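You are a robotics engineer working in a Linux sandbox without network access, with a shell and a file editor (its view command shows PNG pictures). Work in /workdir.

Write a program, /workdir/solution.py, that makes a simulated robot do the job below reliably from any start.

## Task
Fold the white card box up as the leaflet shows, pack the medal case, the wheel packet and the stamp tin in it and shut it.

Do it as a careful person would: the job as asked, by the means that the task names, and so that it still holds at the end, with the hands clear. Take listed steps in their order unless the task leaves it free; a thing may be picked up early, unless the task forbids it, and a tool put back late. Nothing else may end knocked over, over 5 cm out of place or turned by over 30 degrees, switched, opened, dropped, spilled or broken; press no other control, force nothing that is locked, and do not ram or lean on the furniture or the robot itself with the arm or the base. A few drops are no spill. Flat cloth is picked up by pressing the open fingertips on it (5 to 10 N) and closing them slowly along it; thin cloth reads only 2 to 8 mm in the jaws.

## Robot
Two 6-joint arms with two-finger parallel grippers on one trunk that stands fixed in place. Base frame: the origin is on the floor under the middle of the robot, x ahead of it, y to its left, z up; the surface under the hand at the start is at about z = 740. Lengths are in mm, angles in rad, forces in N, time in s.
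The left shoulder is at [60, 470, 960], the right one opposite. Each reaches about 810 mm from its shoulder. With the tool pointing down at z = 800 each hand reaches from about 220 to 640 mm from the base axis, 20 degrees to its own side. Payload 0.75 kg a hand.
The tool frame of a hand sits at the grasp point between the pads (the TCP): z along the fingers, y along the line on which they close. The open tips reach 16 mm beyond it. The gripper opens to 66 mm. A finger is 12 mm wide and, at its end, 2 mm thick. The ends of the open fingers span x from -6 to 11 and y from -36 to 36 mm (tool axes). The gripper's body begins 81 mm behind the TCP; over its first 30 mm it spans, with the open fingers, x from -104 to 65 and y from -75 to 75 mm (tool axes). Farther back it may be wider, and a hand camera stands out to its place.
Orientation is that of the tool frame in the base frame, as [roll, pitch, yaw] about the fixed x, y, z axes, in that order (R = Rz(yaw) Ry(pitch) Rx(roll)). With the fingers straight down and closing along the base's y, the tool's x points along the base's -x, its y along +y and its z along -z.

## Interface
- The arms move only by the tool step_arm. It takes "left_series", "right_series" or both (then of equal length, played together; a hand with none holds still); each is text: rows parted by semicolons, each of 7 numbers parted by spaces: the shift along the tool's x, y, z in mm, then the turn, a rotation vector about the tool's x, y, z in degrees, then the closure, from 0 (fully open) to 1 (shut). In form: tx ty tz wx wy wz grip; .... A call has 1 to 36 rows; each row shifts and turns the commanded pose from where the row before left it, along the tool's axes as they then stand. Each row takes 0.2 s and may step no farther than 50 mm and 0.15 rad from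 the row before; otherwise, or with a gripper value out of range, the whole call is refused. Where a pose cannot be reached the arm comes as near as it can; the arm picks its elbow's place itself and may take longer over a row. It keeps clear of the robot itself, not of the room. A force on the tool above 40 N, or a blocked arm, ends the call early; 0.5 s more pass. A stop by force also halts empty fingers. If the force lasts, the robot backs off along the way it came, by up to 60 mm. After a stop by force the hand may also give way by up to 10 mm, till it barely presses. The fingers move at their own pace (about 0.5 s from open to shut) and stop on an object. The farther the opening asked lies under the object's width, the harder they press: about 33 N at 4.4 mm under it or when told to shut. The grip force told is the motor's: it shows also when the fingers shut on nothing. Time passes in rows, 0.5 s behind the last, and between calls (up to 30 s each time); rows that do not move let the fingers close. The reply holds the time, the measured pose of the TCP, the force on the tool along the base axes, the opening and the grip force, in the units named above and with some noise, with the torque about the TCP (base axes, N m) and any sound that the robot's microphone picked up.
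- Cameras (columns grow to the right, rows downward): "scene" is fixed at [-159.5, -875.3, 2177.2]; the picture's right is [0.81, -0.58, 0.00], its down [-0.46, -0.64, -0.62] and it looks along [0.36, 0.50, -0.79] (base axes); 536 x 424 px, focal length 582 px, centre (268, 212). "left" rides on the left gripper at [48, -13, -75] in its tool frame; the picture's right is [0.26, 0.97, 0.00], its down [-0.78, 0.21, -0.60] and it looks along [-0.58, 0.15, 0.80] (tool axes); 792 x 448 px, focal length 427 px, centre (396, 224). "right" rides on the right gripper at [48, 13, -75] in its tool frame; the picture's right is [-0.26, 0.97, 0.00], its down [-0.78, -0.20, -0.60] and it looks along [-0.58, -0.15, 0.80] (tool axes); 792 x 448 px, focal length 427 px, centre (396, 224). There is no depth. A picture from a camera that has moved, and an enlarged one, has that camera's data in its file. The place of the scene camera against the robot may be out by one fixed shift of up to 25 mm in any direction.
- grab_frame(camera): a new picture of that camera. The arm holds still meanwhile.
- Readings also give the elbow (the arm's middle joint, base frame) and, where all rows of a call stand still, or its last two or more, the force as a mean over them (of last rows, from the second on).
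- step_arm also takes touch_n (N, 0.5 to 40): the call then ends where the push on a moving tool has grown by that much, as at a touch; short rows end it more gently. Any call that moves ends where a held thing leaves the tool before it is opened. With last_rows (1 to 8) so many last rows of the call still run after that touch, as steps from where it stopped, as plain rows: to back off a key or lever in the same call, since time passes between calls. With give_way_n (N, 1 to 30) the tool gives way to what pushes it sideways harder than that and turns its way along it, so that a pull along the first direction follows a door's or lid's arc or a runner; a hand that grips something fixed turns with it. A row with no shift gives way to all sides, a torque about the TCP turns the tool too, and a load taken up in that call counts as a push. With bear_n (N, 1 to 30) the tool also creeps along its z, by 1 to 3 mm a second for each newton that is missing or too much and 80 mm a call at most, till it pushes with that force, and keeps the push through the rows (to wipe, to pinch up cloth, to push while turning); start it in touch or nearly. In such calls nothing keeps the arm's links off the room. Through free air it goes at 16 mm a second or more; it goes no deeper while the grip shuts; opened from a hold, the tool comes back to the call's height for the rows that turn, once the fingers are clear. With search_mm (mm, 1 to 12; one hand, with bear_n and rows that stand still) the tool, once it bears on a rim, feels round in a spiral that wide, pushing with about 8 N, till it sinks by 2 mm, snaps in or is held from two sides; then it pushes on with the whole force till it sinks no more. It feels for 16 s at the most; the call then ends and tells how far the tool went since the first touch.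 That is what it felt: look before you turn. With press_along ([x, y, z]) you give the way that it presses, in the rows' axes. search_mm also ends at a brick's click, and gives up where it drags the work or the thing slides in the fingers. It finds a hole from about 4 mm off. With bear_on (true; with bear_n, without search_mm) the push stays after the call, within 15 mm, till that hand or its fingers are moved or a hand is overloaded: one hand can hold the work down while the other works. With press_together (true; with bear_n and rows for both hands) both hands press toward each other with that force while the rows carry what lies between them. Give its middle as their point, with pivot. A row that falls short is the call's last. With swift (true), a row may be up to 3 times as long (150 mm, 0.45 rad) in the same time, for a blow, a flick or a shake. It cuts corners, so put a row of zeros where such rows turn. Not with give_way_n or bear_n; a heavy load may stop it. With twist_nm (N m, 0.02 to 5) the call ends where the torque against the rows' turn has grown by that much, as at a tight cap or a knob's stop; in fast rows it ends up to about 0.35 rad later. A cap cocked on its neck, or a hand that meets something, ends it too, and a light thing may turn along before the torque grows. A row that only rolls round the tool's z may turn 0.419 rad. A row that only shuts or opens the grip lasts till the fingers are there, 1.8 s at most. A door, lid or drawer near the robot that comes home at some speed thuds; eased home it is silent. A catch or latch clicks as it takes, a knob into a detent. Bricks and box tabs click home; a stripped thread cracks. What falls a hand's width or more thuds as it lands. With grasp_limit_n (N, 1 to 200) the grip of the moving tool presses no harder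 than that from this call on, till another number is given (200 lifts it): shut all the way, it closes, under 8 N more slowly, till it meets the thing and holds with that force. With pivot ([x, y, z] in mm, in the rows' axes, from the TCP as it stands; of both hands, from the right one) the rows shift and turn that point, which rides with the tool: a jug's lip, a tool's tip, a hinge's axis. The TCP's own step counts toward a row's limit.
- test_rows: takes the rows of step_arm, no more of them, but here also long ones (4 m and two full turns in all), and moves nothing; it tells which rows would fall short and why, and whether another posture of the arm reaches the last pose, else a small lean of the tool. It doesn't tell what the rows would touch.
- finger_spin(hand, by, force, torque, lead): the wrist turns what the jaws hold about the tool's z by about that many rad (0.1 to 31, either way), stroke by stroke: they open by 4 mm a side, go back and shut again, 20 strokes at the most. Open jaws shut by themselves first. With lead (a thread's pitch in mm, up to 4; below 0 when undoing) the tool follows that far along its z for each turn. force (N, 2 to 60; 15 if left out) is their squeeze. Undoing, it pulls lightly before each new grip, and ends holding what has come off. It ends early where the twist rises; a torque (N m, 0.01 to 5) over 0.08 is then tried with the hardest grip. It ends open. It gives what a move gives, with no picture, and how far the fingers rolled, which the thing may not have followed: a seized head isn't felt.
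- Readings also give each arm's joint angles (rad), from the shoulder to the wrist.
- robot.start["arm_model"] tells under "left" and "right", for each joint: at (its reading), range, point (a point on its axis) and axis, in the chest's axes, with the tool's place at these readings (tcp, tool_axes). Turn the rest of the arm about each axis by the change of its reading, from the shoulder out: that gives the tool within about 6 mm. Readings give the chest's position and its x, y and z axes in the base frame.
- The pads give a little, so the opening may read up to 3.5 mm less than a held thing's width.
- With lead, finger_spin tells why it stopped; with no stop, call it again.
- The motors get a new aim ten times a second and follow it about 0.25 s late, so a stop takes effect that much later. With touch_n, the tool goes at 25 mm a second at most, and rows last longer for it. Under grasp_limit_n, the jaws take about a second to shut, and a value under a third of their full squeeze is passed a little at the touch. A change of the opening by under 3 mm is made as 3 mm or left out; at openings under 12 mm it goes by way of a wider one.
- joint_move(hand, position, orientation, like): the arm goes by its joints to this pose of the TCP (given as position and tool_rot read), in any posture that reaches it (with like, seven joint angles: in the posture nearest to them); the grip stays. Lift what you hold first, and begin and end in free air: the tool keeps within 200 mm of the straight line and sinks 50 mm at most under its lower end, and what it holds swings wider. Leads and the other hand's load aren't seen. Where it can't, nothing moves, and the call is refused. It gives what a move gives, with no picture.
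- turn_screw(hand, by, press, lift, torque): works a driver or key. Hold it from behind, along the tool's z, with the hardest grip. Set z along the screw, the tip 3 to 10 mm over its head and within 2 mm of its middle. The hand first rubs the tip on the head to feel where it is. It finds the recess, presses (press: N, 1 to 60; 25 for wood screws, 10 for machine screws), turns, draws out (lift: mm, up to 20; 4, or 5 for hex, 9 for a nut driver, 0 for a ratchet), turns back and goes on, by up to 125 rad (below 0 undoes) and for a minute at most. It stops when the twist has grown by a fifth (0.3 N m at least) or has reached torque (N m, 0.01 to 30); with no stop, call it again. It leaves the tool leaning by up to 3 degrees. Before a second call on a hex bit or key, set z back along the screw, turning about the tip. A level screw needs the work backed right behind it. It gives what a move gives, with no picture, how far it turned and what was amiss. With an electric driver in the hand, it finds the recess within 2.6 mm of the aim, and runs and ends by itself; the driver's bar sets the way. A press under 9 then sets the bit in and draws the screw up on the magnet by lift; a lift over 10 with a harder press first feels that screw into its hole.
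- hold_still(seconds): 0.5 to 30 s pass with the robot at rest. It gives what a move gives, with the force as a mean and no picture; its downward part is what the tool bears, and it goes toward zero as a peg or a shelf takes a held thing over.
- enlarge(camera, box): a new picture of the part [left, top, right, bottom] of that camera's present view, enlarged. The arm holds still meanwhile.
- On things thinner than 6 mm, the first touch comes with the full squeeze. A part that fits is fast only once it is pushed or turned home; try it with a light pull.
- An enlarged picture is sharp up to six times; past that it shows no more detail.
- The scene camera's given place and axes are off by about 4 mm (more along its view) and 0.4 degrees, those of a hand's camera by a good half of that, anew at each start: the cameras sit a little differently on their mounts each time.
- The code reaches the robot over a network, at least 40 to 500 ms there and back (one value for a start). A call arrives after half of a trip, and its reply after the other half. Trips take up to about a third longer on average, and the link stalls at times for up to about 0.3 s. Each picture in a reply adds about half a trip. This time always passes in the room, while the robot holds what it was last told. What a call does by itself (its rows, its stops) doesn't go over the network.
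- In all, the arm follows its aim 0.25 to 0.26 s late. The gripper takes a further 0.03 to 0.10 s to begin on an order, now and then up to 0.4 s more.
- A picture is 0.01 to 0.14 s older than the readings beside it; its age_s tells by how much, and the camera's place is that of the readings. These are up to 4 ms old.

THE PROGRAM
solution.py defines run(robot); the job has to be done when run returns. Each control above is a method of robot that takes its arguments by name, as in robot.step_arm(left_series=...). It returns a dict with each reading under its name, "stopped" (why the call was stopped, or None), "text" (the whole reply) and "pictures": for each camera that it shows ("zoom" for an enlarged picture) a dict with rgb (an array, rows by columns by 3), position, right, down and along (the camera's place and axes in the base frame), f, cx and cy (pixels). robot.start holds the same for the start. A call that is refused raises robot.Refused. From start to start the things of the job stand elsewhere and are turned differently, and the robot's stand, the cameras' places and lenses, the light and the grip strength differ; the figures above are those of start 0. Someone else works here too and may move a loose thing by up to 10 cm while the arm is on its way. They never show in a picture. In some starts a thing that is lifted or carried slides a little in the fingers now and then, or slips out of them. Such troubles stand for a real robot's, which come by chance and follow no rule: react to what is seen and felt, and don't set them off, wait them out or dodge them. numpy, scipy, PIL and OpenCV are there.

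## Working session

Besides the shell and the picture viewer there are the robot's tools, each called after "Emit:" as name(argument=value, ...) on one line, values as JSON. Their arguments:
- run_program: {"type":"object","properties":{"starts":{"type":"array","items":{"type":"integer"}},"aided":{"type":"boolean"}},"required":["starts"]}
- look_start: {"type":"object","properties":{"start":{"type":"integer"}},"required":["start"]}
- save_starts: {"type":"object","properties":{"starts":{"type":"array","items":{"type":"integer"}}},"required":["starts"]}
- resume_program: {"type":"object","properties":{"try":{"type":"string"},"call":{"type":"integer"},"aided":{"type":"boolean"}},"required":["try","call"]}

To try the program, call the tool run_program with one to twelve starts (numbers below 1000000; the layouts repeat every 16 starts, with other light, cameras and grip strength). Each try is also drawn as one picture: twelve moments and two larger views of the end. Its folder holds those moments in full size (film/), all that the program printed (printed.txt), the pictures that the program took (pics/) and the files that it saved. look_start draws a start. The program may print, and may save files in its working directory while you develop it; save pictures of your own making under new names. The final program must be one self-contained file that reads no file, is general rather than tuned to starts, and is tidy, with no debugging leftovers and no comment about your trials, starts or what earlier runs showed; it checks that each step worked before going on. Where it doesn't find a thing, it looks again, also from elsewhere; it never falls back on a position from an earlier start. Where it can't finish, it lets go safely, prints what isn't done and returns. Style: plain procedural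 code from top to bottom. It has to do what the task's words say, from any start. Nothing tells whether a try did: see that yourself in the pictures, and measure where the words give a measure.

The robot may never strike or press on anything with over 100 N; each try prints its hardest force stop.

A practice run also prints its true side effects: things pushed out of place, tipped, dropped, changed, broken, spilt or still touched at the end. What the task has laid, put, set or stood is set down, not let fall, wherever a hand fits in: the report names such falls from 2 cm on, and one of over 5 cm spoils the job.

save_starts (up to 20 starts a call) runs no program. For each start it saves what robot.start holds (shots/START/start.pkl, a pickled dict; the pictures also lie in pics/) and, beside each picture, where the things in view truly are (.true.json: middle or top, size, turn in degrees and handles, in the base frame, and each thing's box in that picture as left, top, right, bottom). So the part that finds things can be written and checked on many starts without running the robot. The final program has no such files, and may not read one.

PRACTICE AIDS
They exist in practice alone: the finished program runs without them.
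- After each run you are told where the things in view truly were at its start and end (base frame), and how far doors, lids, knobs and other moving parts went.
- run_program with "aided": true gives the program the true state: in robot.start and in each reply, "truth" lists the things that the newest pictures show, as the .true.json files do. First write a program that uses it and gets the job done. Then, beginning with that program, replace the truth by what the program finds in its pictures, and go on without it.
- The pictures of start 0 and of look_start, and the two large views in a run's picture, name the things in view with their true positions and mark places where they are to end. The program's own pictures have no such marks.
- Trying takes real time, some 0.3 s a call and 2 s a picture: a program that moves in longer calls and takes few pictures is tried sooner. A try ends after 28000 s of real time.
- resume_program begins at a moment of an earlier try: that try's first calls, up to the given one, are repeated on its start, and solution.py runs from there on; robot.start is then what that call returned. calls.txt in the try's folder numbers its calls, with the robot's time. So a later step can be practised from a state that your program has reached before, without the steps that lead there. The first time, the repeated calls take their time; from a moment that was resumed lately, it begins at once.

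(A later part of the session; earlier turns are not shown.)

Emit:
run_program(starts=[0,1,3,5,9], aided=true)

```text
start 0: the program ran to its end; ended at 183 s after 84 calls; force stops 0; side effects: sale box is still touched; picture: runs/059_start0/film.png
truly, at the start (base frame, mm): white card box middle [442.0, -85.0, 741.0], turned 19.0 degrees; medal case middle [433.0, -365.0, 750.0], turned 126.0 degrees; wheel packet middle [363.0, 377.0, 750.0], turned -149.0 degrees; stamp tin middle [539.0, -335.0, 749.0], turned -153.0 degrees; white card box left front ear middle [372.0, -222.0, 741.0], turned to -0.0 degrees (shut 90.0, open 0.0); white card box inner wall middle [493.0, -236.0, 741.0], turned to 0.0 degrees (shut 90.0, open 0.0); white card box wall top middle [485.0, -211.0, 741.0], turned to -0.0 degrees (shut 90.0, open 0.0); white card box left lid wing middle [280.0, 82.0, 741.0], turned to 0.0 degrees (shut 90.0, open 0.0); white card box front wall middle [476.0, -185.0, 741.0], turned to -0.0 degrees (shut 90.0, open 0.0); white card box left back ear middle [304.0, -20.0, 741.0], turned to 0.0 degrees (shut 90.0, open 0.0); white card box lid middle [376.0, 111.0, 741.0], turned to 0.0 degrees (shut 90.0, open 0.0); white card box back wall middle [408.0, 16.0, 741.0], turned to -0.0 degrees (shut 90.0, open 0.0); white card box left side middle [337.0, -120.0, 741.0], turned to 0.0 degrees (shut 90.0, open 0.0); white card box lid flap middle [346.0, 202.0, 741.0], turned to 0.0 degrees (shut 90.0, open 0.0); white card box right front ear middle [581.0, -151.0, 741.0], turned to -0.0 degrees (shut 90.0, open 0.0); white card box right lid wing middle [471.0, 146.0, 741.0], turned to 0.0 degrees (shut 90.0, open 0.0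)
truly, at the end (base frame, mm): white card box middle [474.0, -75.0, 741.0], turned 13.0 degrees; medal case middle [433.0, -365.0, 750.0], turned 126.0 degrees; white card box inside top [474.0, -73.0, 743.0], turned 13.0 degrees; wheel packet middle [363.0, 377.0, 750.0], turned -149.0 degrees; stamp tin middle [539.0, -335.0, 749.0], turned -153.0 degrees; white card box left side middle [367.0, -101.0, 742.0], turned to 0.8 degrees (shut 90.0, open 0.0); white card box right side middle [582.0, -49.0, 742.0], turned to 0.0 degrees (shut 90.0, open 0.0); white card box front wall middle [499.0, -178.0, 742.0], turned to 0.0 degrees (shut 90.0, open 0.0); white card box back wall middle [450.0, 28.0, 741.0], turned to 0.0 degrees (shut 90.0, open 0.0); white card box left back ear middle [343.0, 2.0, 742.0], turned to 0.0 degrees (shut 90.0, open 0.0); white card box wall top middle [505.0, -205.0, 742.0], turned to -0.0 degrees (shut 90.0, open 0.0); white card box right front ear middle [607.0, -154.0, 742.0], turned to 0.0 degrees (shut 90.0, open 0.0); white card box right back ear middle [558.0, 53.0, 742.0], turned to 0.1 degrees (shut 90.0, open 0.0); white card box inner wall middle [512.0, -231.0, 742.0], turned to -0.0 degrees (shut 90.0, open 0.0); white card box left front ear middle [392.0, -205.0, 742.0], turned to 0.1 degrees (shut 90.0, open 0.0); white card box lid middle [427.0, 126.0, 742.0], turned to -0.0 degrees (shut 90.0, open 0.0)
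truly, parts that move: white card box left front ear turns from 90 (shut) to 0 (open) degrees: -0 at the start, -0 to 0.1 on the way, 0.1 at the end; white card box inner wall turns from 90 (shut) to 0 (open) degrees: 0 at the start, 0 to 0 on the way, -0 at the end; white card box wall top turns from 90 (shut) to 0 (open) degrees: -0 at the start, -0 to -0 on the way, -0 at the end; white card box left lid wing turns from 90 (shut) to 0 (open) degrees: 0 at the start, 0 to 0 on the way, 0 at the end; white card box front wall turns from 90 (shut) to 0 (open) degrees: -0 at the start, -0 to -0 on the way, 0 at the end; white card box left back ear turns from 90 (shut) to 0 (open) degrees: 0 at the start, 0 to 0 on the way, 0 at the end; white card box lid turns from 90 (shut) to 0 (open) degrees: 0 at the start, 0 to 0 on the way, -0 at the end; white card box back wall turns from 90 (shut) to 0 (open) degrees: -0 at the start, -0 to -0 on the way, 0 at the end
saved cal 121.3
side- 14 left [ 0.09 -0.45 -0.89]
N7 in [ 2.5 -1.4 -0.5] 1 6 11 14 0 slip rest 0 (array([443., -83.]), 18.0)
N13 in [ 4.6 -0.2 -0.3] 0 6 10 12 0 slip rest 0 (array([443., -82.]), 17.0)
  !stop t=177 stopped in row 3 (left hand): the arm was blocked (hand on something outside); the commanded pose is now the measured one [('r', array([1, 0, 1])), ('l', array([ 0, -5,  1]))]
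N18 in [-0.  0.  0.] 1 slip rest 1 (array([474., -75.]), 13.0)

start 1: the program crashed; ended at 66 s after 27 calls; force stops 0; side effects: none; picture: runs/059_start1/film.png
truly, at the start (base frame, mm): white card box middle [512.0, 189.0, 741.0], turned 9.0 degrees; medal case middle [432.0, -158.0, 750.0], turned -52.0 degrees; white card box inside top [512.0, 191.0, 743.0], turned 9.0 degrees; wheel packet middle [333.0, 485.0, 750.0], turned 73.0 degrees; stamp tin middle [598.0, -265.0, 749.0], turned -85.0 degrees; white card box left front ear middle [420.0, 66.0, 741.0], turned to -0.0 degrees (shut 90.0, open 0.0); white card box left back ear middle [387.0, 276.0, 741.0], turned to 0.0 degrees (shut 90.0, open 0.0); white card box left side middle [403.0, 172.0, 741.0], turned to 0.0 degrees (shut 90.0, open 0.0); white card box left lid wing middle [381.0, 381.0, 741.0], turned to 0.0 degrees (shut 90.0, open 0.0); white card box inner wall middle [537.0, 31.0, 741.0], turned to 0.0 degrees (shut 90.0, open 0.0); white card box wall top middle [533.0, 58.0, 741.0], turned to -0.0 degrees (shut 90.0, open 0.0); white card box back wall middle [496.0, 294.0, 741.0], turned to -0.0 degrees (shut 90.0, open 0.0); white card box front wall middle [529.0, 85.0, 741.0], turned to -0.0 degrees (shut 90.0, open 0.0); white card box lid middle [480.0, 393.0, 741.0], turned to 0.0 degrees (shut 90.0, open 0.0); white card box lid flap middle [466.0, 488.0, 741.0], turned to 0.0 degrees (shut 90.0, open 0.0); white card box right back ear middle [605.0, 310.0, 741.0], turned to 0.0 degrees (shut 90.0, open 0.0)
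truly, at the end (base frame, mm): white card box middle [512.0, 189.0, 741.0], turned 9.0 degrees; medal case middle [432.0, -158.0, 750.0], turned -52.0 degrees; white card box inside top [512.0, 191.0, 743.0], turned 9.0 degrees; wheel packet middle [333.0, 485.0, 750.0], turned 73.0 degrees; stamp tin middle [598.0, -265.0, 749.0], turned -85.0 degrees; white card box left lid wing middle [381.0, 381.0, 741.0], turned to 0.0 degrees (shut 90.0, open 0.0); white card box lid flap middle [466.0, 488.0, 741.0], turned to 0.0 degrees (shut 90.0, open 0.0); white card box lid middle [480.0, 393.0, 741.0], turned to 0.0 degrees (shut 90.0, open 0.0); white card box left back ear middle [387.0, 276.0, 741.0], turned to 0.0 degrees (shut 90.0, open 0.0); white card box back wall middle [496.0, 294.0, 741.0], turned to -0.0 degrees (shut 90.0, open 0.0); white card box right lid wing middle [579.0, 412.0, 741.0], turned to 0.0 degrees (shut 90.0, open 0.0); white card box left side middle [403.0, 172.0, 741.0], turned to 0.0 degrees (shut 90.0, open 0.0); white card box right back ear middle [605.0, 310.0, 741.0], turned to 0.0 degrees (shut 90.0, open 0.0)
truly, parts that move: white card box left front ear turns from 90 (shut) to 0 (open) degrees: -0 at the start, -0 to -0 on the way, -0 at the end; white card box left back ear turns from 90 (shut) to 0 (open) degrees: 0 at the start, 0 to 0 on the way, 0 at the end; white card box left side turns from 90 (shut) to 0 (open) degrees: 0 at the start, 0 to 0 on the way, 0 at the end; white card box left lid wing turns from 90 (shut) to 0 (open) degrees: 0 at the start, 0 to 0 on the way, 0 at the end; white card box inner wall turns from 90 (shut) to 0 (open) degrees: 0 at the start, 0 to 0 on the way, 0 at the end; white card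 box wall top turns from 90 (shut) to 0 (open) degrees: -0 at the start, -0 to -0 on the way, -0 at the end; white card box back wall turns from 90 (shut) to 0 (open) degrees: -0 at the start, -0 to -0 on the way, -0 at the end; white card box front wall turns from 90 (shut) to 0 (open) degrees: -0 at the start, -0 to -0 on the way, -0 at the end
Traceback (most recent call last):
  File "solution.py", line 1113, in run
    with contextlib.redirect_stdout(io.StringIO()): calibrate()
                                                    ~~~~~~~~~^^
  File "solution.py", line 547, in calibrate
    goal = options[int(np.argmax(spread) if taken else np.argmin(spread))]
                                                       ~~~~~~~~~^^^^^^^^
ValueError: attempt to get argmin of an empty sequence

start 3: the program ran to its end; ended at 178 s after 83 calls; force stops 0; side effects: sale box is still touched; picture: runs/059_start3/film.png
truly, at the start (base frame, mm): white card box middle [440.0, -101.0, 741.0], turned -5.0 degrees; medal case middle [295.0, -312.0, 750.0], turned 61.0 degrees; white card box inside top [440.0, -99.0, 743.0], turned -5.0 degrees; wheel packet middle [620.0, 256.0, 750.0], turned -31.0 degrees; stamp tin middle [438.0, -396.0, 749.0], turned 29.0 degrees; white card box left back ear middle [338.0, 13.0, 741.0], turned to 0.0 degrees (shut 90.0, open 0.0); white card box left lid wing middle [357.0, 116.0, 741.0], turned to 0.0 degrees (shut 90.0, open 0.0); white card box back wall middle [448.0, 5.0, 741.0], turned to -0.0 degrees (shut 90.0, open 0.0); white card box left side middle [329.0, -92.0, 741.0], turned to 0.0 degrees (shut 90.0, open 0.0); white card box lid middle [457.0, 105.0, 741.0], turned to 0.0 degrees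 (shut 90.0, open 0.0); white card box inner wall middle [427.0, -260.0, 741.0], turned to 0.0 degrees (shut 90.0, open 0.0); white card box wall top middle [429.0, -234.0, 741.0], turned to -0.0 degrees (shut 90.0, open 0.0); white card box front wall middle [431.0, -206.0, 741.0], turned to -0.0 degrees (shut 90.0, open 0.0); white card box lid flap middle [464.0, 200.0, 741.0], turned to 0.0 degrees (shut 90.0, open 0.0); white card box right back ear middle [558.0, -5.0, 741.0], turned to 0.0 degrees (shut 90.0, open 0.0); white card box right lid wing middle [557.0, 100.0, 741.0], turned to 0.0 degrees (shut 90.0, open 0.0)
truly, at the end (base frame, mm): white card box middle [496.0, -101.0, 741.0], turned -8.0 degrees; white card box inside top [496.0, -99.0, 743.0], turned -8.0 degrees; wheel packet middle [620.0, 256.0, 750.0], turned -31.0 degrees; stamp tin middle [438.0, -396.0, 749.0], turned 29.0 degrees; white card box front wall middle [481.0, -206.0, 741.0], turned to 0.0 degrees (shut 90.0, open 0.0); white card box wall top middle [477.0, -233.0, 741.0], turned to -0.0 degrees (shut 90.0, open 0.0); white card box left side middle [387.0, -85.0, 743.0], turned to 3.5 degrees (shut 90.0, open 0.0); white card box right side middle [606.0, -117.0, 742.0], turned to 0.0 degrees (shut 90.0, open 0.0); white card box inner wall middle [473.0, -259.0, 742.0], turned to 0.0 degrees (shut 90.0, open 0.0); white card box left front ear middle [371.0, -191.0, 743.0], turned to -0.1 degrees (shut 90.0, open 0.0); white card box right front ear middle [590.0, -224.0, 742.0], turned to 0.0 degrees (shut 90.0, open 0.0); white card box back wall middle [512.0, 4.0, 741.0], turned to 0.0 degrees (shut 90.0, open 0.0); white card box left back ear middle [402.0, 19.0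, 743.0], turned to -0.0 degrees (shut 90.0, open 0.0); white card box right back ear middle [621.0, -13.0, 742.0], turned to 0.0 degrees (shut 90.0, open 0.0); white card box lid middle [526.0, 103.0, 741.0], turned to -0.0 degrees (shut 90.0, open 0.0); white card box left lid wing middle [428.0, 121.0, 742.0], turned to 0.0 degrees (shut 90.0, open 0.0)
truly, parts that move: white card box left back ear turns from 90 (shut) to 0 (open) degrees: 0 at the start, 0 to 0 on the way, -0 at the end; white card box left lid wing turns from 90 (shut) to 0 (open) degrees: 0 at the start, 0 to 0 on the way, 0 at the end; white card box back wall turns from 90 (shut) to 0 (open) degrees: -0 at the start, -0 to -0 on the way, 0 at the end; white card box left side turns from 90 (shut) to 0 (open) degrees: 0 at the start, 0 to 21.3 on the way, 3.5 at the end; white card box lid turns from 90 (shut) to 0 (open) degrees: 0 at the start, 0 to 0 on the way, -0 at the end; white card box inner wall turns from 90 (shut) to 0 (open) degrees: 0 at the start, 0 to 0 on the way, 0 at the end; white card box wall top turns from 90 (shut) to 0 (open) degrees: -0 at the start, -0 to -0 on the way, -0 at the end; white card box front wall turns from 90 (shut) to 0 (open) degrees: -0 at the start, -0 to -0 on the way, 0 at the end
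saved cal 111.0
side- 9 left [ 0.07 -0.71 -0.7 ]
N7 in [ 1.5 -0.2  0.7] 2 4 8 -0 slip rest -0 (array([ 440., -100.]), -5.0)
N13 in [ 2.4 -0.2  0.6] 0 5 7 10 15 21 4 slip rest 4 (array([442., -99.]), -6.0)
  !stop t=171 stopped in row 3 (left hand): the arm was blocked (hand on something outside); the commanded pose is now the measured one [('r', array([-2, -2,  1])), ('l', array([ 2, -2,  0]))]
N18 in [ 0. -0.  0.] 4 slip rest 4 (array([ 496., -101.]), -8.0)

start 5: the program ran to its end; ended at 189 s after 86 calls; force stops 0; side effects: sale box is still touched; sale box front is still touched; picture: runs/059_start5/film.png
truly, at the start (base frame, mm): white card box middle [413.0, 124.0, 741.0], turned 34.0 degrees; medal case middle [284.0, -183.0, 750.0], turned -1.0 degrees; white card box inside top [412.0, 125.0, 743.0], turned 34.0 degrees; wheel packet middle [446.0, 453.0, 750.0], turned 131.0 degrees; stamp tin middle [378.0, -250.0, 749.0], turned -82.0 degrees; white card box left front ear middle [382.0, -27.0, 741.0], turned to -0.0 degrees (shut 90.0, open 0.0); white card box back wall middle [354.0, 211.0, 741.0], turned to -0.0 degrees (shut 90.0, open 0.0); white card box inner wall middle [503.0, -9.0, 741.0], turned to 0.0 degrees (shut 90.0, open 0.0); white card box wall top middle [488.0, 13.0, 741.0], turned to -0.0 degrees (shut 90.0, open 0.0); white card box right back ear middle [446.0, 273.0, 741.0], turned to 0.0 degrees (shut 90.0, open 0.0); white card box front wall middle [473.0, 36.0, 741.0], turned to -0.0 degrees (shut 90.0, open 0.0); white card box left back ear middle [263.0, 149.0, 741.0], turned to 0.0 degrees (shut 90.0, open 0.0); white card box lid middle [298.0, 295.0, 741.0], turned to 0.0 degrees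 (shut 90.0, open 0.0); white card box right side middle [505.0, 185.0, 741.0], turned to 0.0 degrees (shut 90.0, open 0.0); white card box left side middle [322.0, 62.0, 741.0], turned to 0.0 degrees (shut 90.0, open 0.0); white card box right lid wing middle [380.0, 353.0, 741.0], turned to 0.0 degrees (shut 90.0, open 0.0)
truly, at the end (base frame, mm): white card box middle [348.0, 89.0, 741.0], turned 25.0 degrees; medal case middle [284.0, -183.0, 750.0], turned -1.0 degrees; white card box inside top [348.0, 90.0, 743.0], turned 25.0 degrees; wheel packet middle [446.0, 453.0, 750.0], turned 131.0 degrees; stamp tin middle [378.0, -250.0, 749.0], turned -82.0 degrees; white card box front wall middle [392.0, -7.0, 741.0], turned to 0.0 degrees (shut 90.0, open 0.0); white card box wall top middle [404.0, -32.0, 742.0], turned to 0.0 degrees (shut 90.0, open 0.0); white card box right front ear middle [493.0, 37.0, 743.0], turned to -0.0 degrees (shut 90.0, open 0.0); white card box right side middle [449.0, 135.0, 743.0], turned to 3.3 degrees (shut 90.0, open 0.0); white card box inner wall middle [415.0, -57.0, 742.0], turned to 0.0 degrees (shut 90.0, open 0.0); white card box left front ear middle [292.0, -55.0, 742.0], turned to 0.0 degrees (shut 90.0, open 0.0); white card box left side middle [248.0, 43.0, 742.0], turned to 0.0 degrees (shut 90.0, open 0.0); white card box back wall middle [304.0, 185.0, 741.0], turned to 0.0 degrees (shut 90.0, open 0.0); leaflet middle [733.0, 182.0, 873.0], turned -80.0 degrees; white card box right back ear middle [405.0, 230.0, 743.0], turned to 0.0 degrees (shut 90.0, open 0.0); white card box left back ear middle [204.0, 139.0, 742.0], turned to 0.0 degrees (shut 90.0, open 0.0)
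truly, parts that move: white card box left front ear turns from 90 (shut) to 0 (open) degrees: -0 at the start, -0 to -0 on the way, 0 at the end; white card box back wall turns from 90 (shut) to 0 (open) degrees: -0 at the start, -0 to -0 on the way, 0 at the end; white card box inner wall turns from 90 (shut) to 0 (open) degrees: 0 at the start, 0 to 0 on the way, 0 at the end; white card box wall top turns from 90 (shut) to 0 (open) degrees: -0 at the start, -0 to -0 on the way, 0 at the end; white card box right back ear turns from 90 (shut) to 0 (open) degrees: 0 at the start, 0 to 0 on the way, 0 at the end; white card box front wall turns from 90 (shut) to 0 (open) degrees: -0 at the start, -0 to -0 on the way, 0 at the end; white card box left back ear turns from 90 (shut) to 0 (open) degrees: 0 at the start, 0 to 0 on the way, 0 at the end; white card box lid turns from 90 (shut) to 0 (open) degrees: 0 at the start, 0 to 0 on the way, 0 at the end
saved cal 120.7
side+ 4 left [-0.1  -0.31 -0.95]
N7 in [-0.8  1.1  0.6] 3 6 10 -0 slip rest -0 (array([413., 124.]), 34.0)
N13 in [-1.4  1.3  0.4] 2 5 8 12 16 2 slip rest 2 (array([411., 124.]), 36.0)
  !stop t=182 stopped in row 3 (left hand): the arm was blocked (hand on something outside); the commanded pose is now the measured one [('l', array([1, 0, 0]))]
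N18 in [-3.1  0.8  1. ] 4 3 slip rest 3 (array([348.,  89.]), 25.0)

start 9: the program ran to its end; ended at 210 s after 88 calls; force stops 0; side effects: none; picture: runs/059_start9/film.png
truly, at the start (base frame, mm): white card box middle [392.0, 58.0, 741.0], turned -157.0 degrees; medal case middle [289.0, -206.0, 750.0], turned -75.0 degrees; white card box inside top [393.0, 57.0, 743.0], turned -157.0 degrees; wheel packet middle [321.0, 336.0, 750.0], turned 149.0 degrees; stamp tin middle [478.0, -373.0, 749.0], turned -79.0 degrees; white card box front wall middle [351.0, 156.0, 741.0], turned to -0.0 degrees (shut 90.0, open 0.0); white card box wall top middle [340.0, 181.0, 741.0], turned to -0.0 degrees (shut 90.0, open 0.0); white card box left front ear middle [451.0, 201.0, 741.0], turned to -0.0 degrees (shut 90.0, open 0.0); white card box inner wall middle [329.0, 206.0, 741.0], turned to 0.0 degrees (shut 90.0, open 0.0); white card box left side middle [494.0, 102.0, 741.0], turned to 0.0 degrees (shut 90.0, open 0.0); white card box right front ear middle [248.0, 114.0, 741.0], turned to -0.0 degrees (shut 90.0, open 0.0); white card box right side middle [290.0, 15.0, 741.0], turned to 0.0 degrees (shut 90.0, open 0.0); white card box right lid wing middle [382.0, -174.0, 741.0], turned to 0.0 degrees (shut 90.0, open 0.0); white card box back wall middle [434.0, -39.0, 741.0], turned to -0.0 degrees (shut 90.0, open 0.0); white card box left back ear middle [535.0, 5.0, 741.0], turned to 0.0 degrees (shut 90.0, open 0.0); white card box right back ear middle [332.0, -82.0, 741.0], turned to 0.0 degrees (shut 90.0, open 0.0)
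truly, at the end (base frame, mm): white card box middle [394.0, 60.0, 742.0], turned -158.0 degrees; medal case middle [289.0, -206.0, 750.0], turned -75.0 degrees; white card box inside top [394.0, 58.0, 743.0], turned -158.0 degrees; wheel packet middle [321.0, 336.0, 750.0], turned 149.0 degrees; stamp tin middle [478.0, -373.0, 749.0], turned -79.0 degrees; white card box right side middle [306.0, 24.0, 764.0], turned to 69.3 degrees (shut 90.0, open 0.0); white card box left side middle [496.0, 102.0, 742.0], turned to 0.0 degrees (shut 90.0, open 0.0); white card box right back ear middle [345.0, -74.0, 764.0], turned to -1.1 degrees (shut 90.0, open 0.0); white card box right front ear middle [264.0, 123.0, 764.0], turned to -1.1 degrees (shut 90.0, open 0.0); white card box front wall middle [353.0, 158.0, 742.0], turned to 0.0 degrees (shut 90.0, open 0.0); white card box left front ear middle [455.0, 201.0, 742.0], turned to 0.0 degrees (shut 90.0, open 0.0); white card box back wall middle [434.0, -38.0, 741.0], turned to -0.0 degrees (shut 90.0, open 0.0); white card box left back ear middle [536.0, 5.0, 742.0], turned to 0.0 degrees (shut 90.0, open 0.0); white card box wall top middle [343.0, 183.0, 742.0], turned to -0.0 degrees (shut 90.0, open 0.0); white card box inner wall middle [333.0, 208.0, 742.0], turned to -0.0 degrees (shut 90.0, open 0.0); white card box right lid wing middle [380.0, -172.0, 742.0], turned to 0.0 degrees (shut 90.0, open 0.0)
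truly, parts that move: white card box front wall turns from 90 (shut) to 0 (open) degrees: -0 at the start, -0 to -0 on the way, 0 at the end; white card box wall top turns from 90 (shut) to 0 (open) degrees: -0 at the start, -0 to -0 on the way, -0 at the end; white card box left front ear turns from 90 (shut) to 0 (open) degrees: -0 at the start, -0 to -0 on the way, 0 at the end; white card box inner wall turns from 90 (shut) to 0 (open) degrees: 0 at the start, 0 to 0 on the way, -0 at the end; white card box left side turns from 90 (shut) to 0 (open) degrees: 0 at the start, 0 to 0 on the way, 0 at the end; white card box right front ear turns from 90 (shut) to 0 (open) degrees: -0 at the start, -1.6 to -0 on the way, -1.1 at the end; white card box right side turns from 90 (shut) to 0 (open) degrees: 0 at the start, 0 to 135.6 on the way, 69.3 at the end; white card box right lid wing turns from 90 (shut) to 0 (open) degrees: 0 at the start, 0 to 0 on the way, 0 at the end
saved cal 131.3
side+ 5 right [-0.09 -0.45 -0.89]
N7 in [-2.6  1.5 -0.9] 1 6 11 0 slip rest 0 (array([392.,  58.]), -157.0)
N13 in [-3.1  1.6 -0.8] 0 3 10 16 20 27 7 slip rest 7 (array([392.,  58.]), -157.0)
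21 60:35 80:80 100:100 120:118 140:136 rest 71
```

```bash
cd /workdir/dev
tail -3 ../runs/059_start9/calls.txt; cat x_lib.py > x1.py; cat >> x1.py <<'E'
def run(robot):
    load(robot); state['leaflet']=[]
    for h in HANDS: anchor(h)
    state['box'][:2]+=2; state['folds']={'side+':70}; name='side+'
    cost,P,tg,T,grip=plan_push(name,[70,105,140],[(122,y) for y in(-40,0,40)],[vec(-45,y,0) for y in(-55,0,55)],state['folds']); H=other_hand(P); print(cost,P); assert cost<25
    def arc(a,f=0,up=0):
        p,i,_=poke({name:a},name,tg,T); return at(p+up*UP,T,0,f*i)
    play({h:swing_path(h,park_joints(h)) for h in HANDS})
    go(H,hold_pose(grip,100)); go(P,arc(50,0,80))
    both(6,**{H:[hold_pose(grip,10)],P:[arc(50,0,0)]}); trim(H,P); move(H,hold_pose(grip),hold_pose(grip,3,-15*UP),step=3)
    def w(): return '%.1f'%truth()[1].get(name,-1)
    for wait in(0,0,0,1,4,0):
        move(P,*[arc(a,5) for a in np.linspace(70,145,8)],step=5); o='wait %d: %s'%(wait*30,w())
        for k in range(wait): still(30)
        move(P,arc(145,5)); o+=' '+w()
        move(P,*[arc(a,0) for a in np.linspace(145,50,8)],step=4); o+=' rest '+w(); still(15); move(P,arc(50)); print(o,w())
E
./mk.sh x1.py 059_start9 cal
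```

```text
86 199.6 s step_arm
87 204.7 s step_arm
88 209.8 s step_armresume 059_start9 ['52', '131.3', 's', 'step_arm'] 131.3
```

Emit:
resume_program(try="059_start9", call=88, aided=true)

```text
start 9: the program ran to its end; ended at 560 s after 42 calls; force stops 0; side effects: sale box is still touched; picture: runs/060_start9/film.png
truly, at the start (base frame, mm): white card box middle [392.0, 58.0, 741.0], turned -157.0 degrees; medal case middle [289.0, -206.0, 750.0], turned -75.0 degrees; white card box inside top [393.0, 57.0, 743.0], turned -157.0 degrees; wheel packet middle [321.0, 336.0, 750.0], turned 149.0 degrees; stamp tin middle [478.0, -373.0, 749.0], turned -79.0 degrees; white card box front wall middle [351.0, 156.0, 741.0], turned to -0.0 degrees (shut 90.0, open 0.0); white card box wall top middle [340.0, 181.0, 741.0], turned to -0.0 degrees (shut 90.0, open 0.0); white card box left front ear middle [451.0, 201.0, 741.0], turned to -0.0 degrees (shut 90.0, open 0.0); white card box inner wall middle [329.0, 206.0, 741.0], turned to 0.0 degrees (shut 90.0, open 0.0); white card box left side middle [494.0, 102.0, 741.0], turned to 0.0 degrees (shut 90.0, open 0.0); white card box right front ear middle [248.0, 114.0, 741.0], turned to -0.0 degrees (shut 90.0, open 0.0); white card box right side middle [290.0, 15.0, 741.0], turned to 0.0 degrees (shut 90.0, open 0.0); white card box right lid wing middle [382.0, -174.0, 741.0], turned to 0.0 degrees (shut 90.0, open 0.0); white card box back wall middle [434.0, -39.0, 741.0], turned to -0.0 degrees (shut 90.0, open 0.0); white card box left back ear middle [535.0, 5.0, 741.0], turned to 0.0 degrees (shut 90.0, open 0.0); white card box right back ear middle [332.0, -82.0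, 741.0], turned to 0.0 degrees (shut 90.0, open 0.0)
truly, at the end (base frame, mm): white card box middle [395.0, 61.0, 741.0], turned -158.0 degrees; medal case middle [289.0, -206.0, 750.0], turned -75.0 degrees; wheel packet middle [321.0, 336.0, 750.0], turned 149.0 degrees; stamp tin middle [478.0, -373.0, 749.0], turned -79.0 degrees; white card box right side middle [314.0, 27.0, 766.0], turned to 87.0 degrees (shut 90.0, open 0.0); white card box front wall middle [355.0, 159.0, 742.0], turned to 0.0 degrees (shut 90.0, open 0.0); white card box left front ear middle [457.0, 202.0, 742.0], turned to 0.0 degrees (shut 90.0, open 0.0); white card box right front ear middle [267.0, 124.0, 765.0], turned to -12.7 degrees (shut 90.0, open 0.0); white card box left side middle [497.0, 103.0, 742.0], turned to 0.0 degrees (shut 90.0, open 0.0); white card box wall top middle [344.0, 184.0, 742.0], turned to -0.0 degrees (shut 90.0, open 0.0); white card box inner wall middle [334.0, 209.0, 742.0], turned to -0.0 degrees (shut 90.0, open 0.0); white card box back wall middle [435.0, -37.0, 741.0], turned to 0.0 degrees (shut 90.0, open 0.0); white card box left back ear middle [537.0, 5.0, 742.0], turned to -0.0 degrees (shut 90.0, open 0.0); white card box right lid wing middle [382.0, -171.0, 742.0], turned to -0.0 degrees (shut 90.0, open 0.0); white card box lid middle [473.0, -130.0, 741.0], turned to -0.0 degrees (shut 90.0, open 0.0); white card box left lid wing middle [568.0, -95.0, 742.0], turned to 0.0 degrees (shut 90.0, open 0.0)
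truly, parts that move: white card box front wall turns from 90 (shut) to 0 (open) degrees: -0 at the start, -0 to -0 on the way, 0 at the end; white card box wall top turns from 90 (shut) to 0 (open) degrees: -0 at the start, -0 to -0 on the way, -0 at the end; white card box left front ear turns from 90 (shut) to 0 (open) degrees: -0 at the start, -0 to -0 on the way, 0 at the end; white card box inner wall turns from 90 (shut) to 0 (open) degrees: 0 at the start, 0 to 0 on the way, -0 at the end; white card box left side turns from 90 (shut) to 0 (open) degrees: 0 at the start, 0 to 0 on the way, 0 at the end; white card box right front ear turns from 90 (shut) to 0 (open) degrees: -0 at the start, -27.1 to -0 on the way, -12.7 at the end; white card box right side turns from 90 (shut) to 0 (open) degrees: 0 at the start, 0 to 145.7 on the way, 87 at the end; white card box right lid wing turns from 90 (shut) to 0 (open) degrees: 0 at the start, 0 to 0 on the way, -0 at the end
6.264284232410976 right
wait 0: 142.3 143.6 rest 79.6 79.6
wait 0: 144.1 145.4 rest 83.4 83.4
wait 0: 144.5 145.7 rest 85.1 85.1
wait 30: 143.5 144.7 rest 86.0 86.0
wait 120: 144.6 145.2 rest 87.0 87.0
wait 0: 143.5 144.3 rest 87.0 87.0
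```

```bash
cd /workdir/dev
cat >> x_lib.py <<'E'
def pinch(folds,name,spot,way,roll,op,push=NO_PUSH,back=0):
    Q,t=panel_frames({**state['folds'],**folds})[name]; T=axes(Q@way,roll*Q[:,2])
    return at(Q@vec(*spot,0)+t-back*T[:,2]-2.5*T[:,0],T,op,push)
def best(hand,opts,steps,but,other=None):
    c,o,sw=choose(hand,[(0,o) for o in opts],lambda o:[(p,standing({**state['folds'],**f},but=but)) for f,p in steps(o)],other); print('  plan',hand,'%.1f'%c,o); assert c<30; return o,sw
def press(H,spots,sw,card=None,f=16):
    c,grip,_=choose_hold(H,[(0,vec(*s,0)) for s in spots],card or standing(state['folds']),sw); print('  hold %.1f'%c,grip[0]); assert c<30
    go(H,hold_pose(grip,110)); move(H,hold_pose(grip,12)); trim(H); move(H,hold_pose(grip),hold_pose(grip,3,-f*UP),step=3); state['grip']=grip
def unpress(H): move(H,hold_pose(state['grip']),hold_pose(state['grip'],110))
E
cat x_lib.py > x1.py; cat >> x1.py <<'E'
def run(robot):
    load(robot); P,H='left','right'; LID=['lid','flap','wing+','wing-']; A=('back','lid','flap')
    def st(r): return [(f,pinch(f,'flap',(0,298),-Y,r,0)) for f in({'lid':0,'flap':85},{'lid':20,'flap':80},{'lid':42,'flap':72})]
    r,sw=best(P,(1,-1),st,LID); press(H,[(0,60),(0,75)],sw)
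    f={'flap':85}; go(P,pinch(f,'flap',(0,298),-Y,r,40,back=80)); move(P,pinch(f,'flap',(0,298),-Y,r,40,back=35)); trim(P)
    move(P,pinch(f,'flap',(0,298),-Y,r,40)); move(P,st(r)[0][1]); print(opn(P))
    move(P,*[p for _,p in st(r)],step=5); print(ff(*A),err(P)); still(10)
    f={'lid':20,'flap':85}; move(P,pinch(f,'flap',(0,298),-Y,r,0)); move(P,pinch(f,'flap',(0,298),-Y,r,50)); move(P,pinch(f,'flap',(0,298),-Y,r,50,back=70)); print(ff(*A))
    def under(a,rr,T): return at(vec(0,129.7,0)+rot_x(np.radians(a))@vec(0,rr,-6),T,0)
    def st(r): return [({'lid':a},under(a,rr,axes(lean(t,-Y),r*X))) for a,rr,t in((25,200,55),(6,190,60),(6,146,60),(40,143,55),(70,135,45),(97,130,35))]
    r,sw=best(P,(1,-1),st,LID); go(P,under(30,230,axes(lean(45,-Y),r*X))); move(P,*[p for _,p in st(r)]); print(ff(*A),err(P)); still(20)
    move(P,*[p for _,p in st(r)][:2:-1],under(30,230,axes(lean(45,-Y),r*X))); print(ff(*A)); unpress(H); cheat(); save('a')
    e=state['folds']['lid']; name='wing-'
    def st(r,op=0): return [({name:a},pinch({name:a},name,(-110,242),-Y,r,op)) for a in range(0,151,15)]
    r,sw=best(P,(1,-1),st,LID); press(H,[(0,40),(0,60)],sw)
    go(P,pinch({},name,(-110,242),-Y,r,60,back=70)); trim(P); move(P,st(r,60)[0][1]); move(P,st(r)[0][1]); print(opn(P))
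    for k in(2,4,6,8,10): move(P,*[p for _,p in st(r)[k-1:k+1]],step=5); print(k*15,ff(name,*A),err(P),opn(P))
    still(20); move(P,*[p for _,p in st(r)[:5:-1]]); move(P,st(r,30)[6][1]); move(P,pinch({name:90},name,(-110,242),-Y,r,30,back=90)); unpress(H); cheat(); save('b'); snap(170,(0,80,0))
E
./mk.sh x1.py 055 b; python3 dry.py v | grep -v '^?\|^[0-9]' | head -20
```

```text
  plan left 0.3 -1
  hold 1.6 [ 0. 75.  0.]
  plan left 42.3 1

    with contextlib.redirect_stdout(out): g['run'](Fake())
                                          ~~~~~~~~^^^^^^^^
  File "/workdir/solution.py", line 1130, in run
    r,sw=best(P,(1,-1),st,LID); go(P,under(30,230,axes(lean(45,-Y),r*X))); move(P,*[p for _,p in st(r)]); print(ff(*A),err(P)); still(20)
         ~~~~^^^^^^^^^^^^^^^^^
  File "/workdir/solution.py", line 1115, in best
    c,o,sw=choose(hand,[(0,o) for o in opts],lambda o:[(p,standing({**state['folds'],**f},but=but)) for f,p in steps(o)],other); print('  plan',hand,'%.1f'%c,o); assert c<30; return o,sw
                                                                                                                                                                         ^^^^
AssertionError

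  plan left 0.3 -1
  hold 1.6 [ 0. 75.  0.]
  plan left 42.3 1
resume 055_start15 ['370', '1145.8', 's', 'step_arm'] 1145.8
```

```bash
cd /workdir/dev; cat x_lib.py > x1.py; cat >> x1.py <<'E'
def run(robot):
    load(robot); P,H='left','right'; LID=['lid','flap','wing+','wing-']; A=('back','lid','flap')
    def st(r): return [(f,pinch(f,'flap',(0,298),-Y,r,0)) for f in({'lid':a,'flap':85-a*.52} for a in range(0,91,15))]
    r,sw=best(P,(1,-1),st,LID)
    state['grip']=grip=(vec(0,100,0),axes(lean(40,Y),X)); print(judge(H,[(hold_pose(grip),standing(state['folds']))],sw)[0])
    press(H,[(0,60),(0,100)],sw)
    f={'flap':85}; go(P,pinch(f,'flap',(0,298),-Y,r,40,back=80)); move(P,pinch(f,'flap',(0,298),-Y,r,40,back=35)); trim(P)
    move(P,pinch(f,'flap',(0,298),-Y,r,40)); move(P,st(r)[0][1]); print(opn(P))
    for k in(2,4,6): move(P,*[p for _,p in st(r)[k-1:k+1]],step=5); print(ff(*A),err(P),opn(P))
    still(20); f={'lid':50,'flap':65}
    move(P,st(r)[5][1],st(r)[4][1],pinch(f,'flap',(0,298),-Y,r,0)); move(P,pinch(f,'flap',(0,298),-Y,r,60)); move(P,pinch(f,'flap',(0,298),-Y,r,60,back=70)); print(ff(*A))
    unpress(H); cheat(); save('a')
    name='wing-'; state['folds']['lid']=max(40,state['folds']['lid'])
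    def st(r,op=0): return [({name:a},pinch({name:a},name,(-110,242),-Y,r,op)) for a in range(0,151,15)]
    r,sw=best(P,(1,-1),st,LID); press(H,[(0,40),(0,60)],sw)
    go(P,pinch({},name,(-110,242),-Y,r,60,back=70)); trim(P); move(P,st(r,60)[0][1]); move(P,st(r)[0][1]); print(opn(P))
    for k in(2,4,6,8,10): move(P,*[p for _,p in st(r)[k-1:k+1]],step=5); print(k*15,ff(name,*A),err(P),opn(P))
    still(20); move(P,*[p for _,p in st(r)[:5:-1]]); move(P,st(r,30)[6][1]); move(P,pinch({name:90},name,(-110,242),-Y,r,30,back=90)); unpress(H); cheat(); save('b'); snap(170,(0,80,0))
E
./mk.sh x1.py 055 b; python3 dry.py v | grep -v '^?\|^[0-9]* ?' | head -12
```

```text
  plan left inf None

    with contextlib.redirect_stdout(out): g['run'](Fake())
                                          ~~~~~~~~^^^^^^^^
  File "/workdir/solution.py", line 1123, in run
    r,sw=best(P,(1,-1),st,LID)
         ~~~~^^^^^^^^^^^^^^^^^
  File "/workdir/solution.py", line 1115, in best
    c,o,sw=choose(hand,[(0,o) for o in opts],lambda o:[(p,standing({**state['folds'],**f},but=but)) for f,p in steps(o)],other); print('  plan',hand,'%.1f'%c,o); assert c<30; return o,sw
                                                                                                                                                                         ^^^^
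AssertionError
resume 055_start15 ['370', '1145.8', 's', 'step_arm'] 1145.8
```

```bash
cd /workdir/dev; sed -i "s/{'lid':a,'flap':85-a\*.52} for a in range(0,91,15)/{'lid':a,'flap':85-a*.75} for a in range(0,79,13)/; s/f={'lid':50,'flap':65}/f={'lid':42,'flap':65}/" x1.py; ./mk.sh x1.py 055 b; python3 dry.py v | grep -v '^?\|^[0-9]* ?' | head -12
```

```text
dry ok 129.59999999999997
  plan left 8.3 1
20.819789941666897
  hold 6.6 [ 0. 60.  0.]
0.0/0N
  box [417. -85.] 1 back ear+=87 back ear-=85 flap=90 front=89 front ear+=90 front ear-=90 inner=90 side+=90 side-=89 top=89 wing+=93
saved a 67.6
  plan left 2.1 -1
  hold 0.5 [ 0. 40.  0.]
0.0/0N
  box [417. -85.] 1 back ear+=87 back ear-=85 flap=90 front=89 front ear+=90 front ear-=90 inner=90 lid=40 side+=90 side-=89 top=89 wing+=93
saved b 129.59999999999997resume 055_start15 ['370', '1145.8', 's', 'step_arm'] 1145.8
```

```bash
cd /workdir/dev; sed -i "s/{'lid':a,'flap':85-a\*.75} for a in range(0,79,13)/{'back':a,'flap':max(0,85-a*1.1)} for a in range(0,85,14)/; s/f={'lid':42,'flap':65}/f={'back':42,'flap':35}/; s/state\['folds'\]\['lid'\]=max(40,state\['folds'\]\['lid'\])/state['folds']['back']=max(35,state['folds']['back'])/" x1.py; ./mk.sh x1.py 055 b; python3 dry.py v | grep -v '^?\|^[0-9]* ?\|box' | head -12
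```

```text
dry ok 136.39999999999998
  plan left 8.2 1
20.819789941666897
  hold 1.6 [ 0. 60.  0.]
0.0/0N
saved a 74.2
  plan left 2.3 -1
  hold 0.5 [ 0. 40.  0.]
0.0/0N
saved b 136.39999999999998
resume 055_start15 ['370', '1145.8', 's', 'step_arm'] 1145.8
```

Emit:
resume_program(try="055_start15", call=370, aided=true)

```text
start 15: the program ran to its end; ended at 1298 s after 36 calls; force stops 0; side effects: none; picture: runs/061_start15/film.png
truly, at the start (base frame, mm): white card box middle [417.0, 15.0, 741.0], turned 21.0 degrees; medal case middle [570.0, -329.0, 750.0], turned -107.0 degrees; white card box inside top [416.0, 17.0, 743.0], turned 21.0 degrees; wheel packet middle [283.0, 394.0, 750.0], turned -119.0 degrees; stamp tin middle [459.0, -278.0, 749.0], turned -36.0 degrees; white card box back wall middle [379.0, 114.0, 741.0], turned to -0.0 degrees (shut 90.0, open 0.0); white card box left back ear middle [276.0, 73.0, 741.0], turned to 0.0 degrees (shut 90.0, open 0.0); white card box left front ear middle [353.0, -125.0, 741.0], turned to -0.0 degrees (shut 90.0, open 0.0); white card box lid middle [342.0, 207.0, 741.0], turned to 0.0 degrees (shut 90.0, open 0.0); white card box left lid wing middle [248.0, 174.0, 741.0], turned to 0.0 degrees (shut 90.0, open 0.0); white card box left side middle [314.0, -25.0, 741.0], turned to 0.0 degrees (shut 90.0, open 0.0); white card box front wall middle [455.0, -83.0, 741.0], turned to -0.0 degrees (shut 90.0, open 0.0); white card box right back ear middle [482.0, 153.0, 741.0], turned to 0.0 degrees (shut 90.0, open 0.0); white card box wall top middle [465.0, -109.0, 741.0], turned to -0.0 degrees (shut 90.0, open 0.0); white card box inner wall middle [475.0, -134.0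, 741.0], turned to 0.0 degrees (shut 90.0, open 0.0); white card box right lid wing middle [435.0, 247.0, 741.0], turned to 0.0 degrees (shut 90.0, open 0.0)
truly, at the end (base frame, mm): white card box middle [421.0, -67.0, 741.0], turned 2.0 degrees; medal case middle [570.0, -329.0, 750.0], turned -107.0 degrees; white card box inside top [421.0, -65.0, 743.0], turned 2.0 degrees; wheel packet middle [283.0, 394.0, 750.0], turned -119.0 degrees; stamp tin middle [459.0, -278.0, 749.0], turned -36.0 degrees; white card box lid flap middle [411.0, 180.0, 876.0], turned to 26.5 degrees (shut 90.0, open 0.0); white card box wall top middle [425.0, -145.0, 790.0], turned to 89.0 degrees (shut 90.0, open 0.0); white card box left lid wing middle [314.0, 116.0, 808.0], turned to 0.2 degrees (shut 90.0, open 0.0); white card box front wall middle [425.0, -149.0, 766.0], turned to 89.4 degrees (shut 90.0, open 0.0); white card box lid middle [414.0, 117.0, 806.0], turned to 28.0 degrees (shut 90.0, open 0.0); white card box inner wall middle [424.0, -141.0, 766.0], turned to 90.1 degrees (shut 90.0, open 0.0); white card box right lid wing middle [495.0, 110.0, 821.0], turned to 93.2 degrees (shut 90.0, open 0.0)
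truly, parts that move: white card box back wall turns from 90 (shut) to 0 (open) degrees: -0 at the start, -0 to 34.6 on the way, 14.8 at the end; white card box left back ear turns from 90 (shut) to 0 (open) degrees: 0 at the start, 0 to 0 on the way, 0 at the end; white card box left front ear turns from 90 (shut) to 0 (open) degrees: -0 at the start, -0 to -0 on the way, -0 at the end; white card box lid turns from 90 (shut) to 0 (open) degrees: 0 at the start, 0 to 56.8 on the way, 28 at the end; white card box left lid wing turns from 90 (shut) to 0 (open) degrees: 0 at the start, 0 to 0.2 on the way, 0.2 at the end; white card box left side turns from 90 (shut) to 0 (open) degrees: 0 at the start, 0 to 89.1 on the way, 89.1 at the end; white card box front wall turns from 90 (shut) to 0 (open) degrees: -0 at the start, -0 to 89.4 on the way, 89.4 at the end; white card box right back ear turns from 90 (shut) to 0 (open) degrees: 0 at the start, 0 to 86.9 on the way, 86.8 at the end
  plan left 8.2 1
20.819789941666897
  hold 1.6 [ 0. 60.  0.]
1.8/30N
7/26/49 [-1.3 -0.2 -1.7] 1.8/30N
23/41/16 [-2.2  3.1 -7.3] 1.8/30N
34/57/-2 [ 13.5  21.5 -16.7] 2.2/30N
15/28/26
  box [423. -72.] 2 back=15 back ear+=87 back ear-=85 flap=26 front=89 front ear+=90 front ear-=90 inner=90 lid=28 side+=90 side-=89 top=89 wing+=93
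saved a 1225.4
  plan left 0.8 1
  hold 0.5 [ 0. 40.  0.]
0.0/24N
30 0/15/28/26 [ 0.3 -0.2 -0.8] 0.0/23N
60 0/15/28/26 [-0.9 -0.7 -2. ] 0.0/24N
90 0/15/28/26 [-1.4  0.5 -0.8] 0.0/23N
120 0/15/28/26 [-1.2 -1.4 -0.7] 0.0/24N
150 0/15/28/26 [-1.3 -1.6 -1.6] 0.0/23N
  box [423. -72.] 2 back=15 back ear+=87 back ear-=85 flap=26 front=89 front ear+=90 front ear-=90 inner=90 lid=28 side+=90 side-=89 top=89 wing+=93
saved b 1297.5
```

```bash
cd /workdir/dev; cat x_lib.py > x1.py; cat >> x1.py <<'E'
def run(robot):
    load(robot); P,H='left','right'; LID=['lid','flap','wing+','wing-']; A=('back','lid','flap'); name='wing-'
    def st(r,op=0): return [({name:a},pinch({name:a},name,(-110,242),-Y,r,op)) for a in range(0,151,15)]
    r,sw=best(P,(1,-1),st,LID); press(H,[(0,40),(0,60)],sw)
    go(P,pinch({},name,(-110,242),-Y,r,60,back=70)); trim(P); move(P,st(r,60)[0][1]); move(P,st(r)[0][1]); print(opn(P))
    for k in(1,2,3,4,6,8,10): move(P,*[p for _,p in st(r)[k-1:k+1]],step=5); print(k*15,ff(name,*A),err(P),opn(P),'Tz %.2f'%(pose_now(P)[1][:,2]@state['reply'][P+'_ft_torque']))
    still(20); move(P,*[p for _,p in st(r)[:5:-1]]); move(P,st(r,30)[6][1]); move(P,pinch({name:90},name,(-110,242),-Y,r,30,back=90)); print(ff(name,*A),true_box()); save('b')
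    unpress(H); cheat(); save('c'); snap(170,(0,80,0))
E
./mk.sh x1.py 061 a; python3 dry.py v | grep -v '^?\|^[0-9]* ?\|box' | head -12
```

```text
dry ok 64.10000000000001
  plan left 1.4 -1
  hold 0.5 [ 0. 40.  0.]
0.0/0N
saved b 55.50000000000001
saved c 64.10000000000001
resume 061_start15 ['386', '1225.4', 's', 'step_arm'] 1225.4
```

Emit:
resume_program(try="061_start15", call=386, aided=true)

```text
start 15: the program ran to its end; ended at 1297 s after 21 calls; force stops 0; side effects: none; picture: runs/062_start15/film.png
truly, at the start (base frame, mm): white card box middle [417.0, 15.0, 741.0], turned 21.0 degrees; medal case middle [570.0, -329.0, 750.0], turned -107.0 degrees; white card box inside top [416.0, 17.0, 743.0], turned 21.0 degrees; wheel packet middle [283.0, 394.0, 750.0], turned -119.0 degrees; stamp tin middle [459.0, -278.0, 749.0], turned -36.0 degrees; white card box back wall middle [379.0, 114.0, 741.0], turned to -0.0 degrees (shut 90.0, open 0.0); white card box left back ear middle [276.0, 73.0, 741.0], turned to 0.0 degrees (shut 90.0, open 0.0); white card box left front ear middle [353.0, -125.0, 741.0], turned to -0.0 degrees (shut 90.0, open 0.0); white card box lid middle [342.0, 207.0, 741.0], turned to 0.0 degrees (shut 90.0, open 0.0); white card box left lid wing middle [248.0, 174.0, 741.0], turned to 0.0 degrees (shut 90.0, open 0.0); white card box left side middle [314.0, -25.0, 741.0], turned to 0.0 degrees (shut 90.0, open 0.0); white card box front wall middle [455.0, -83.0, 741.0], turned to -0.0 degrees (shut 90.0, open 0.0); white card box right back ear middle [482.0, 153.0, 741.0], turned to 0.0 degrees (shut 90.0, open 0.0); white card box wall top middle [465.0, -109.0, 741.0], turned to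 -0.0 degrees (shut 90.0, open 0.0); white card box inner wall middle [475.0, -134.0, 741.0], turned to 0.0 degrees (shut 90.0, open 0.0); white card box right lid wing middle [435.0, 247.0, 741.0], turned to 0.0 degrees (shut 90.0, open 0.0)
truly, at the end (base frame, mm): white card box middle [428.0, -70.0, 741.0], turned 5.0 degrees; medal case middle [570.0, -329.0, 750.0], turned -107.0 degrees; white card box inside top [428.0, -69.0, 743.0], turned 5.0 degrees; wheel packet middle [283.0, 394.0, 750.0], turned -119.0 degrees; stamp tin middle [459.0, -278.0, 749.0], turned -36.0 degrees; white card box lid flap middle [404.0, 201.0, 847.0], turned to -3.3 degrees (shut 90.0, open 0.0); white card box wall top middle [435.0, -149.0, 790.0], turned to 89.0 degrees (shut 90.0, open 0.0); white card box front wall middle [435.0, -152.0, 766.0], turned to 89.4 degrees (shut 90.0, open 0.0); white card box left lid wing middle [326.0, 106.0, 812.0], turned to 77.5 degrees (shut 90.0, open 0.0); white card box inner wall middle [435.0, -145.0, 766.0], turned to 90.1 degrees (shut 90.0, open 0.0); white card box lid middle [411.0, 121.0, 795.0], turned to 19.8 degrees (shut 90.0, open 0.0); white card box right lid wing middle [493.0, 121.0, 812.0], turned to 93.2 degrees (shut 90.0, open 0.0); white card box left side middle [342.0, -78.0, 766.0], turned to 89.1 degrees (shut 90.0, open 0.0)
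truly, parts that move: white card box back wall turns from 90 (shut) to 0 (open) degrees: -0 at the start, -0 to 34.6 on the way, 13.7 at the end; white card box left back ear turns from 90 (shut) to 0 (open) degrees: 0 at the start, 0 to 0 on the way, 0 at the end; white card box left front ear turns from 90 (shut) to 0 (open) degrees: -0 at the start, -0 to -0 on the way, -0 at the end; white card box lid turns from 90 (shut) to 0 (open) degrees: 0 at the start, 0 to 56.8 on the way, 19.8 at the end; white card box left lid wing turns from 90 (shut) to 0 (open) degrees: 0 at the start, 0 to 130.3 on the way, 77.5 at the end; white card box left side turns from 90 (shut) to 0 (open) degrees: 0 at the start, 0 to 89.1 on the way, 89.1 at the end; white card box front wall turns from 90 (shut) to 0 (open) degrees: -0 at the start, -0 to 89.4 on the way, 89.4 at the end; white card box right back ear turns from 90 (shut) to 0 (open) degrees: 0 at the start, 0 to 86.9 on the way, 86.8 at the end
  plan left 1.4 -1
  hold 0.5 [ 0. 40.  0.]
1.8/30N
15 13/16/28/26 [ 0.1 -1.4  0.8] 1.8/30N Tz 0.27
30 28/15/28/26 [-0.2 -0.9  0.1] 1.8/30N Tz 0.18
45 42/16/28/22 [-0.7 -0.8  0.3] 1.8/30N Tz 0.16
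60 57/18/25/10 [-0.7 -1.4  2. ] 1.8/30N Tz 0.19
90 88/16/28/-6 [-1.1 -1.5  0.9] 1.8/30N Tz 0.09
120 114/16/25/-28 [-3.   1.4 -1.2] 2.0/30N Tz 0.48
150 130/18/16/-29 [-10.    0.3  -4.1] 4.4/30N Tz 1.04
78/14/20/-3 (array([428., -70.]), 5.0)
saved b 1286.8
  box [429. -75.] 5 back=14 back ear+=87 back ear-=85 flap=-3 front=89 front ear+=90 front ear-=90 inner=90 lid=20 side+=90 side-=89 top=89 wing+=93 wing-=78
saved c 1296.0
```

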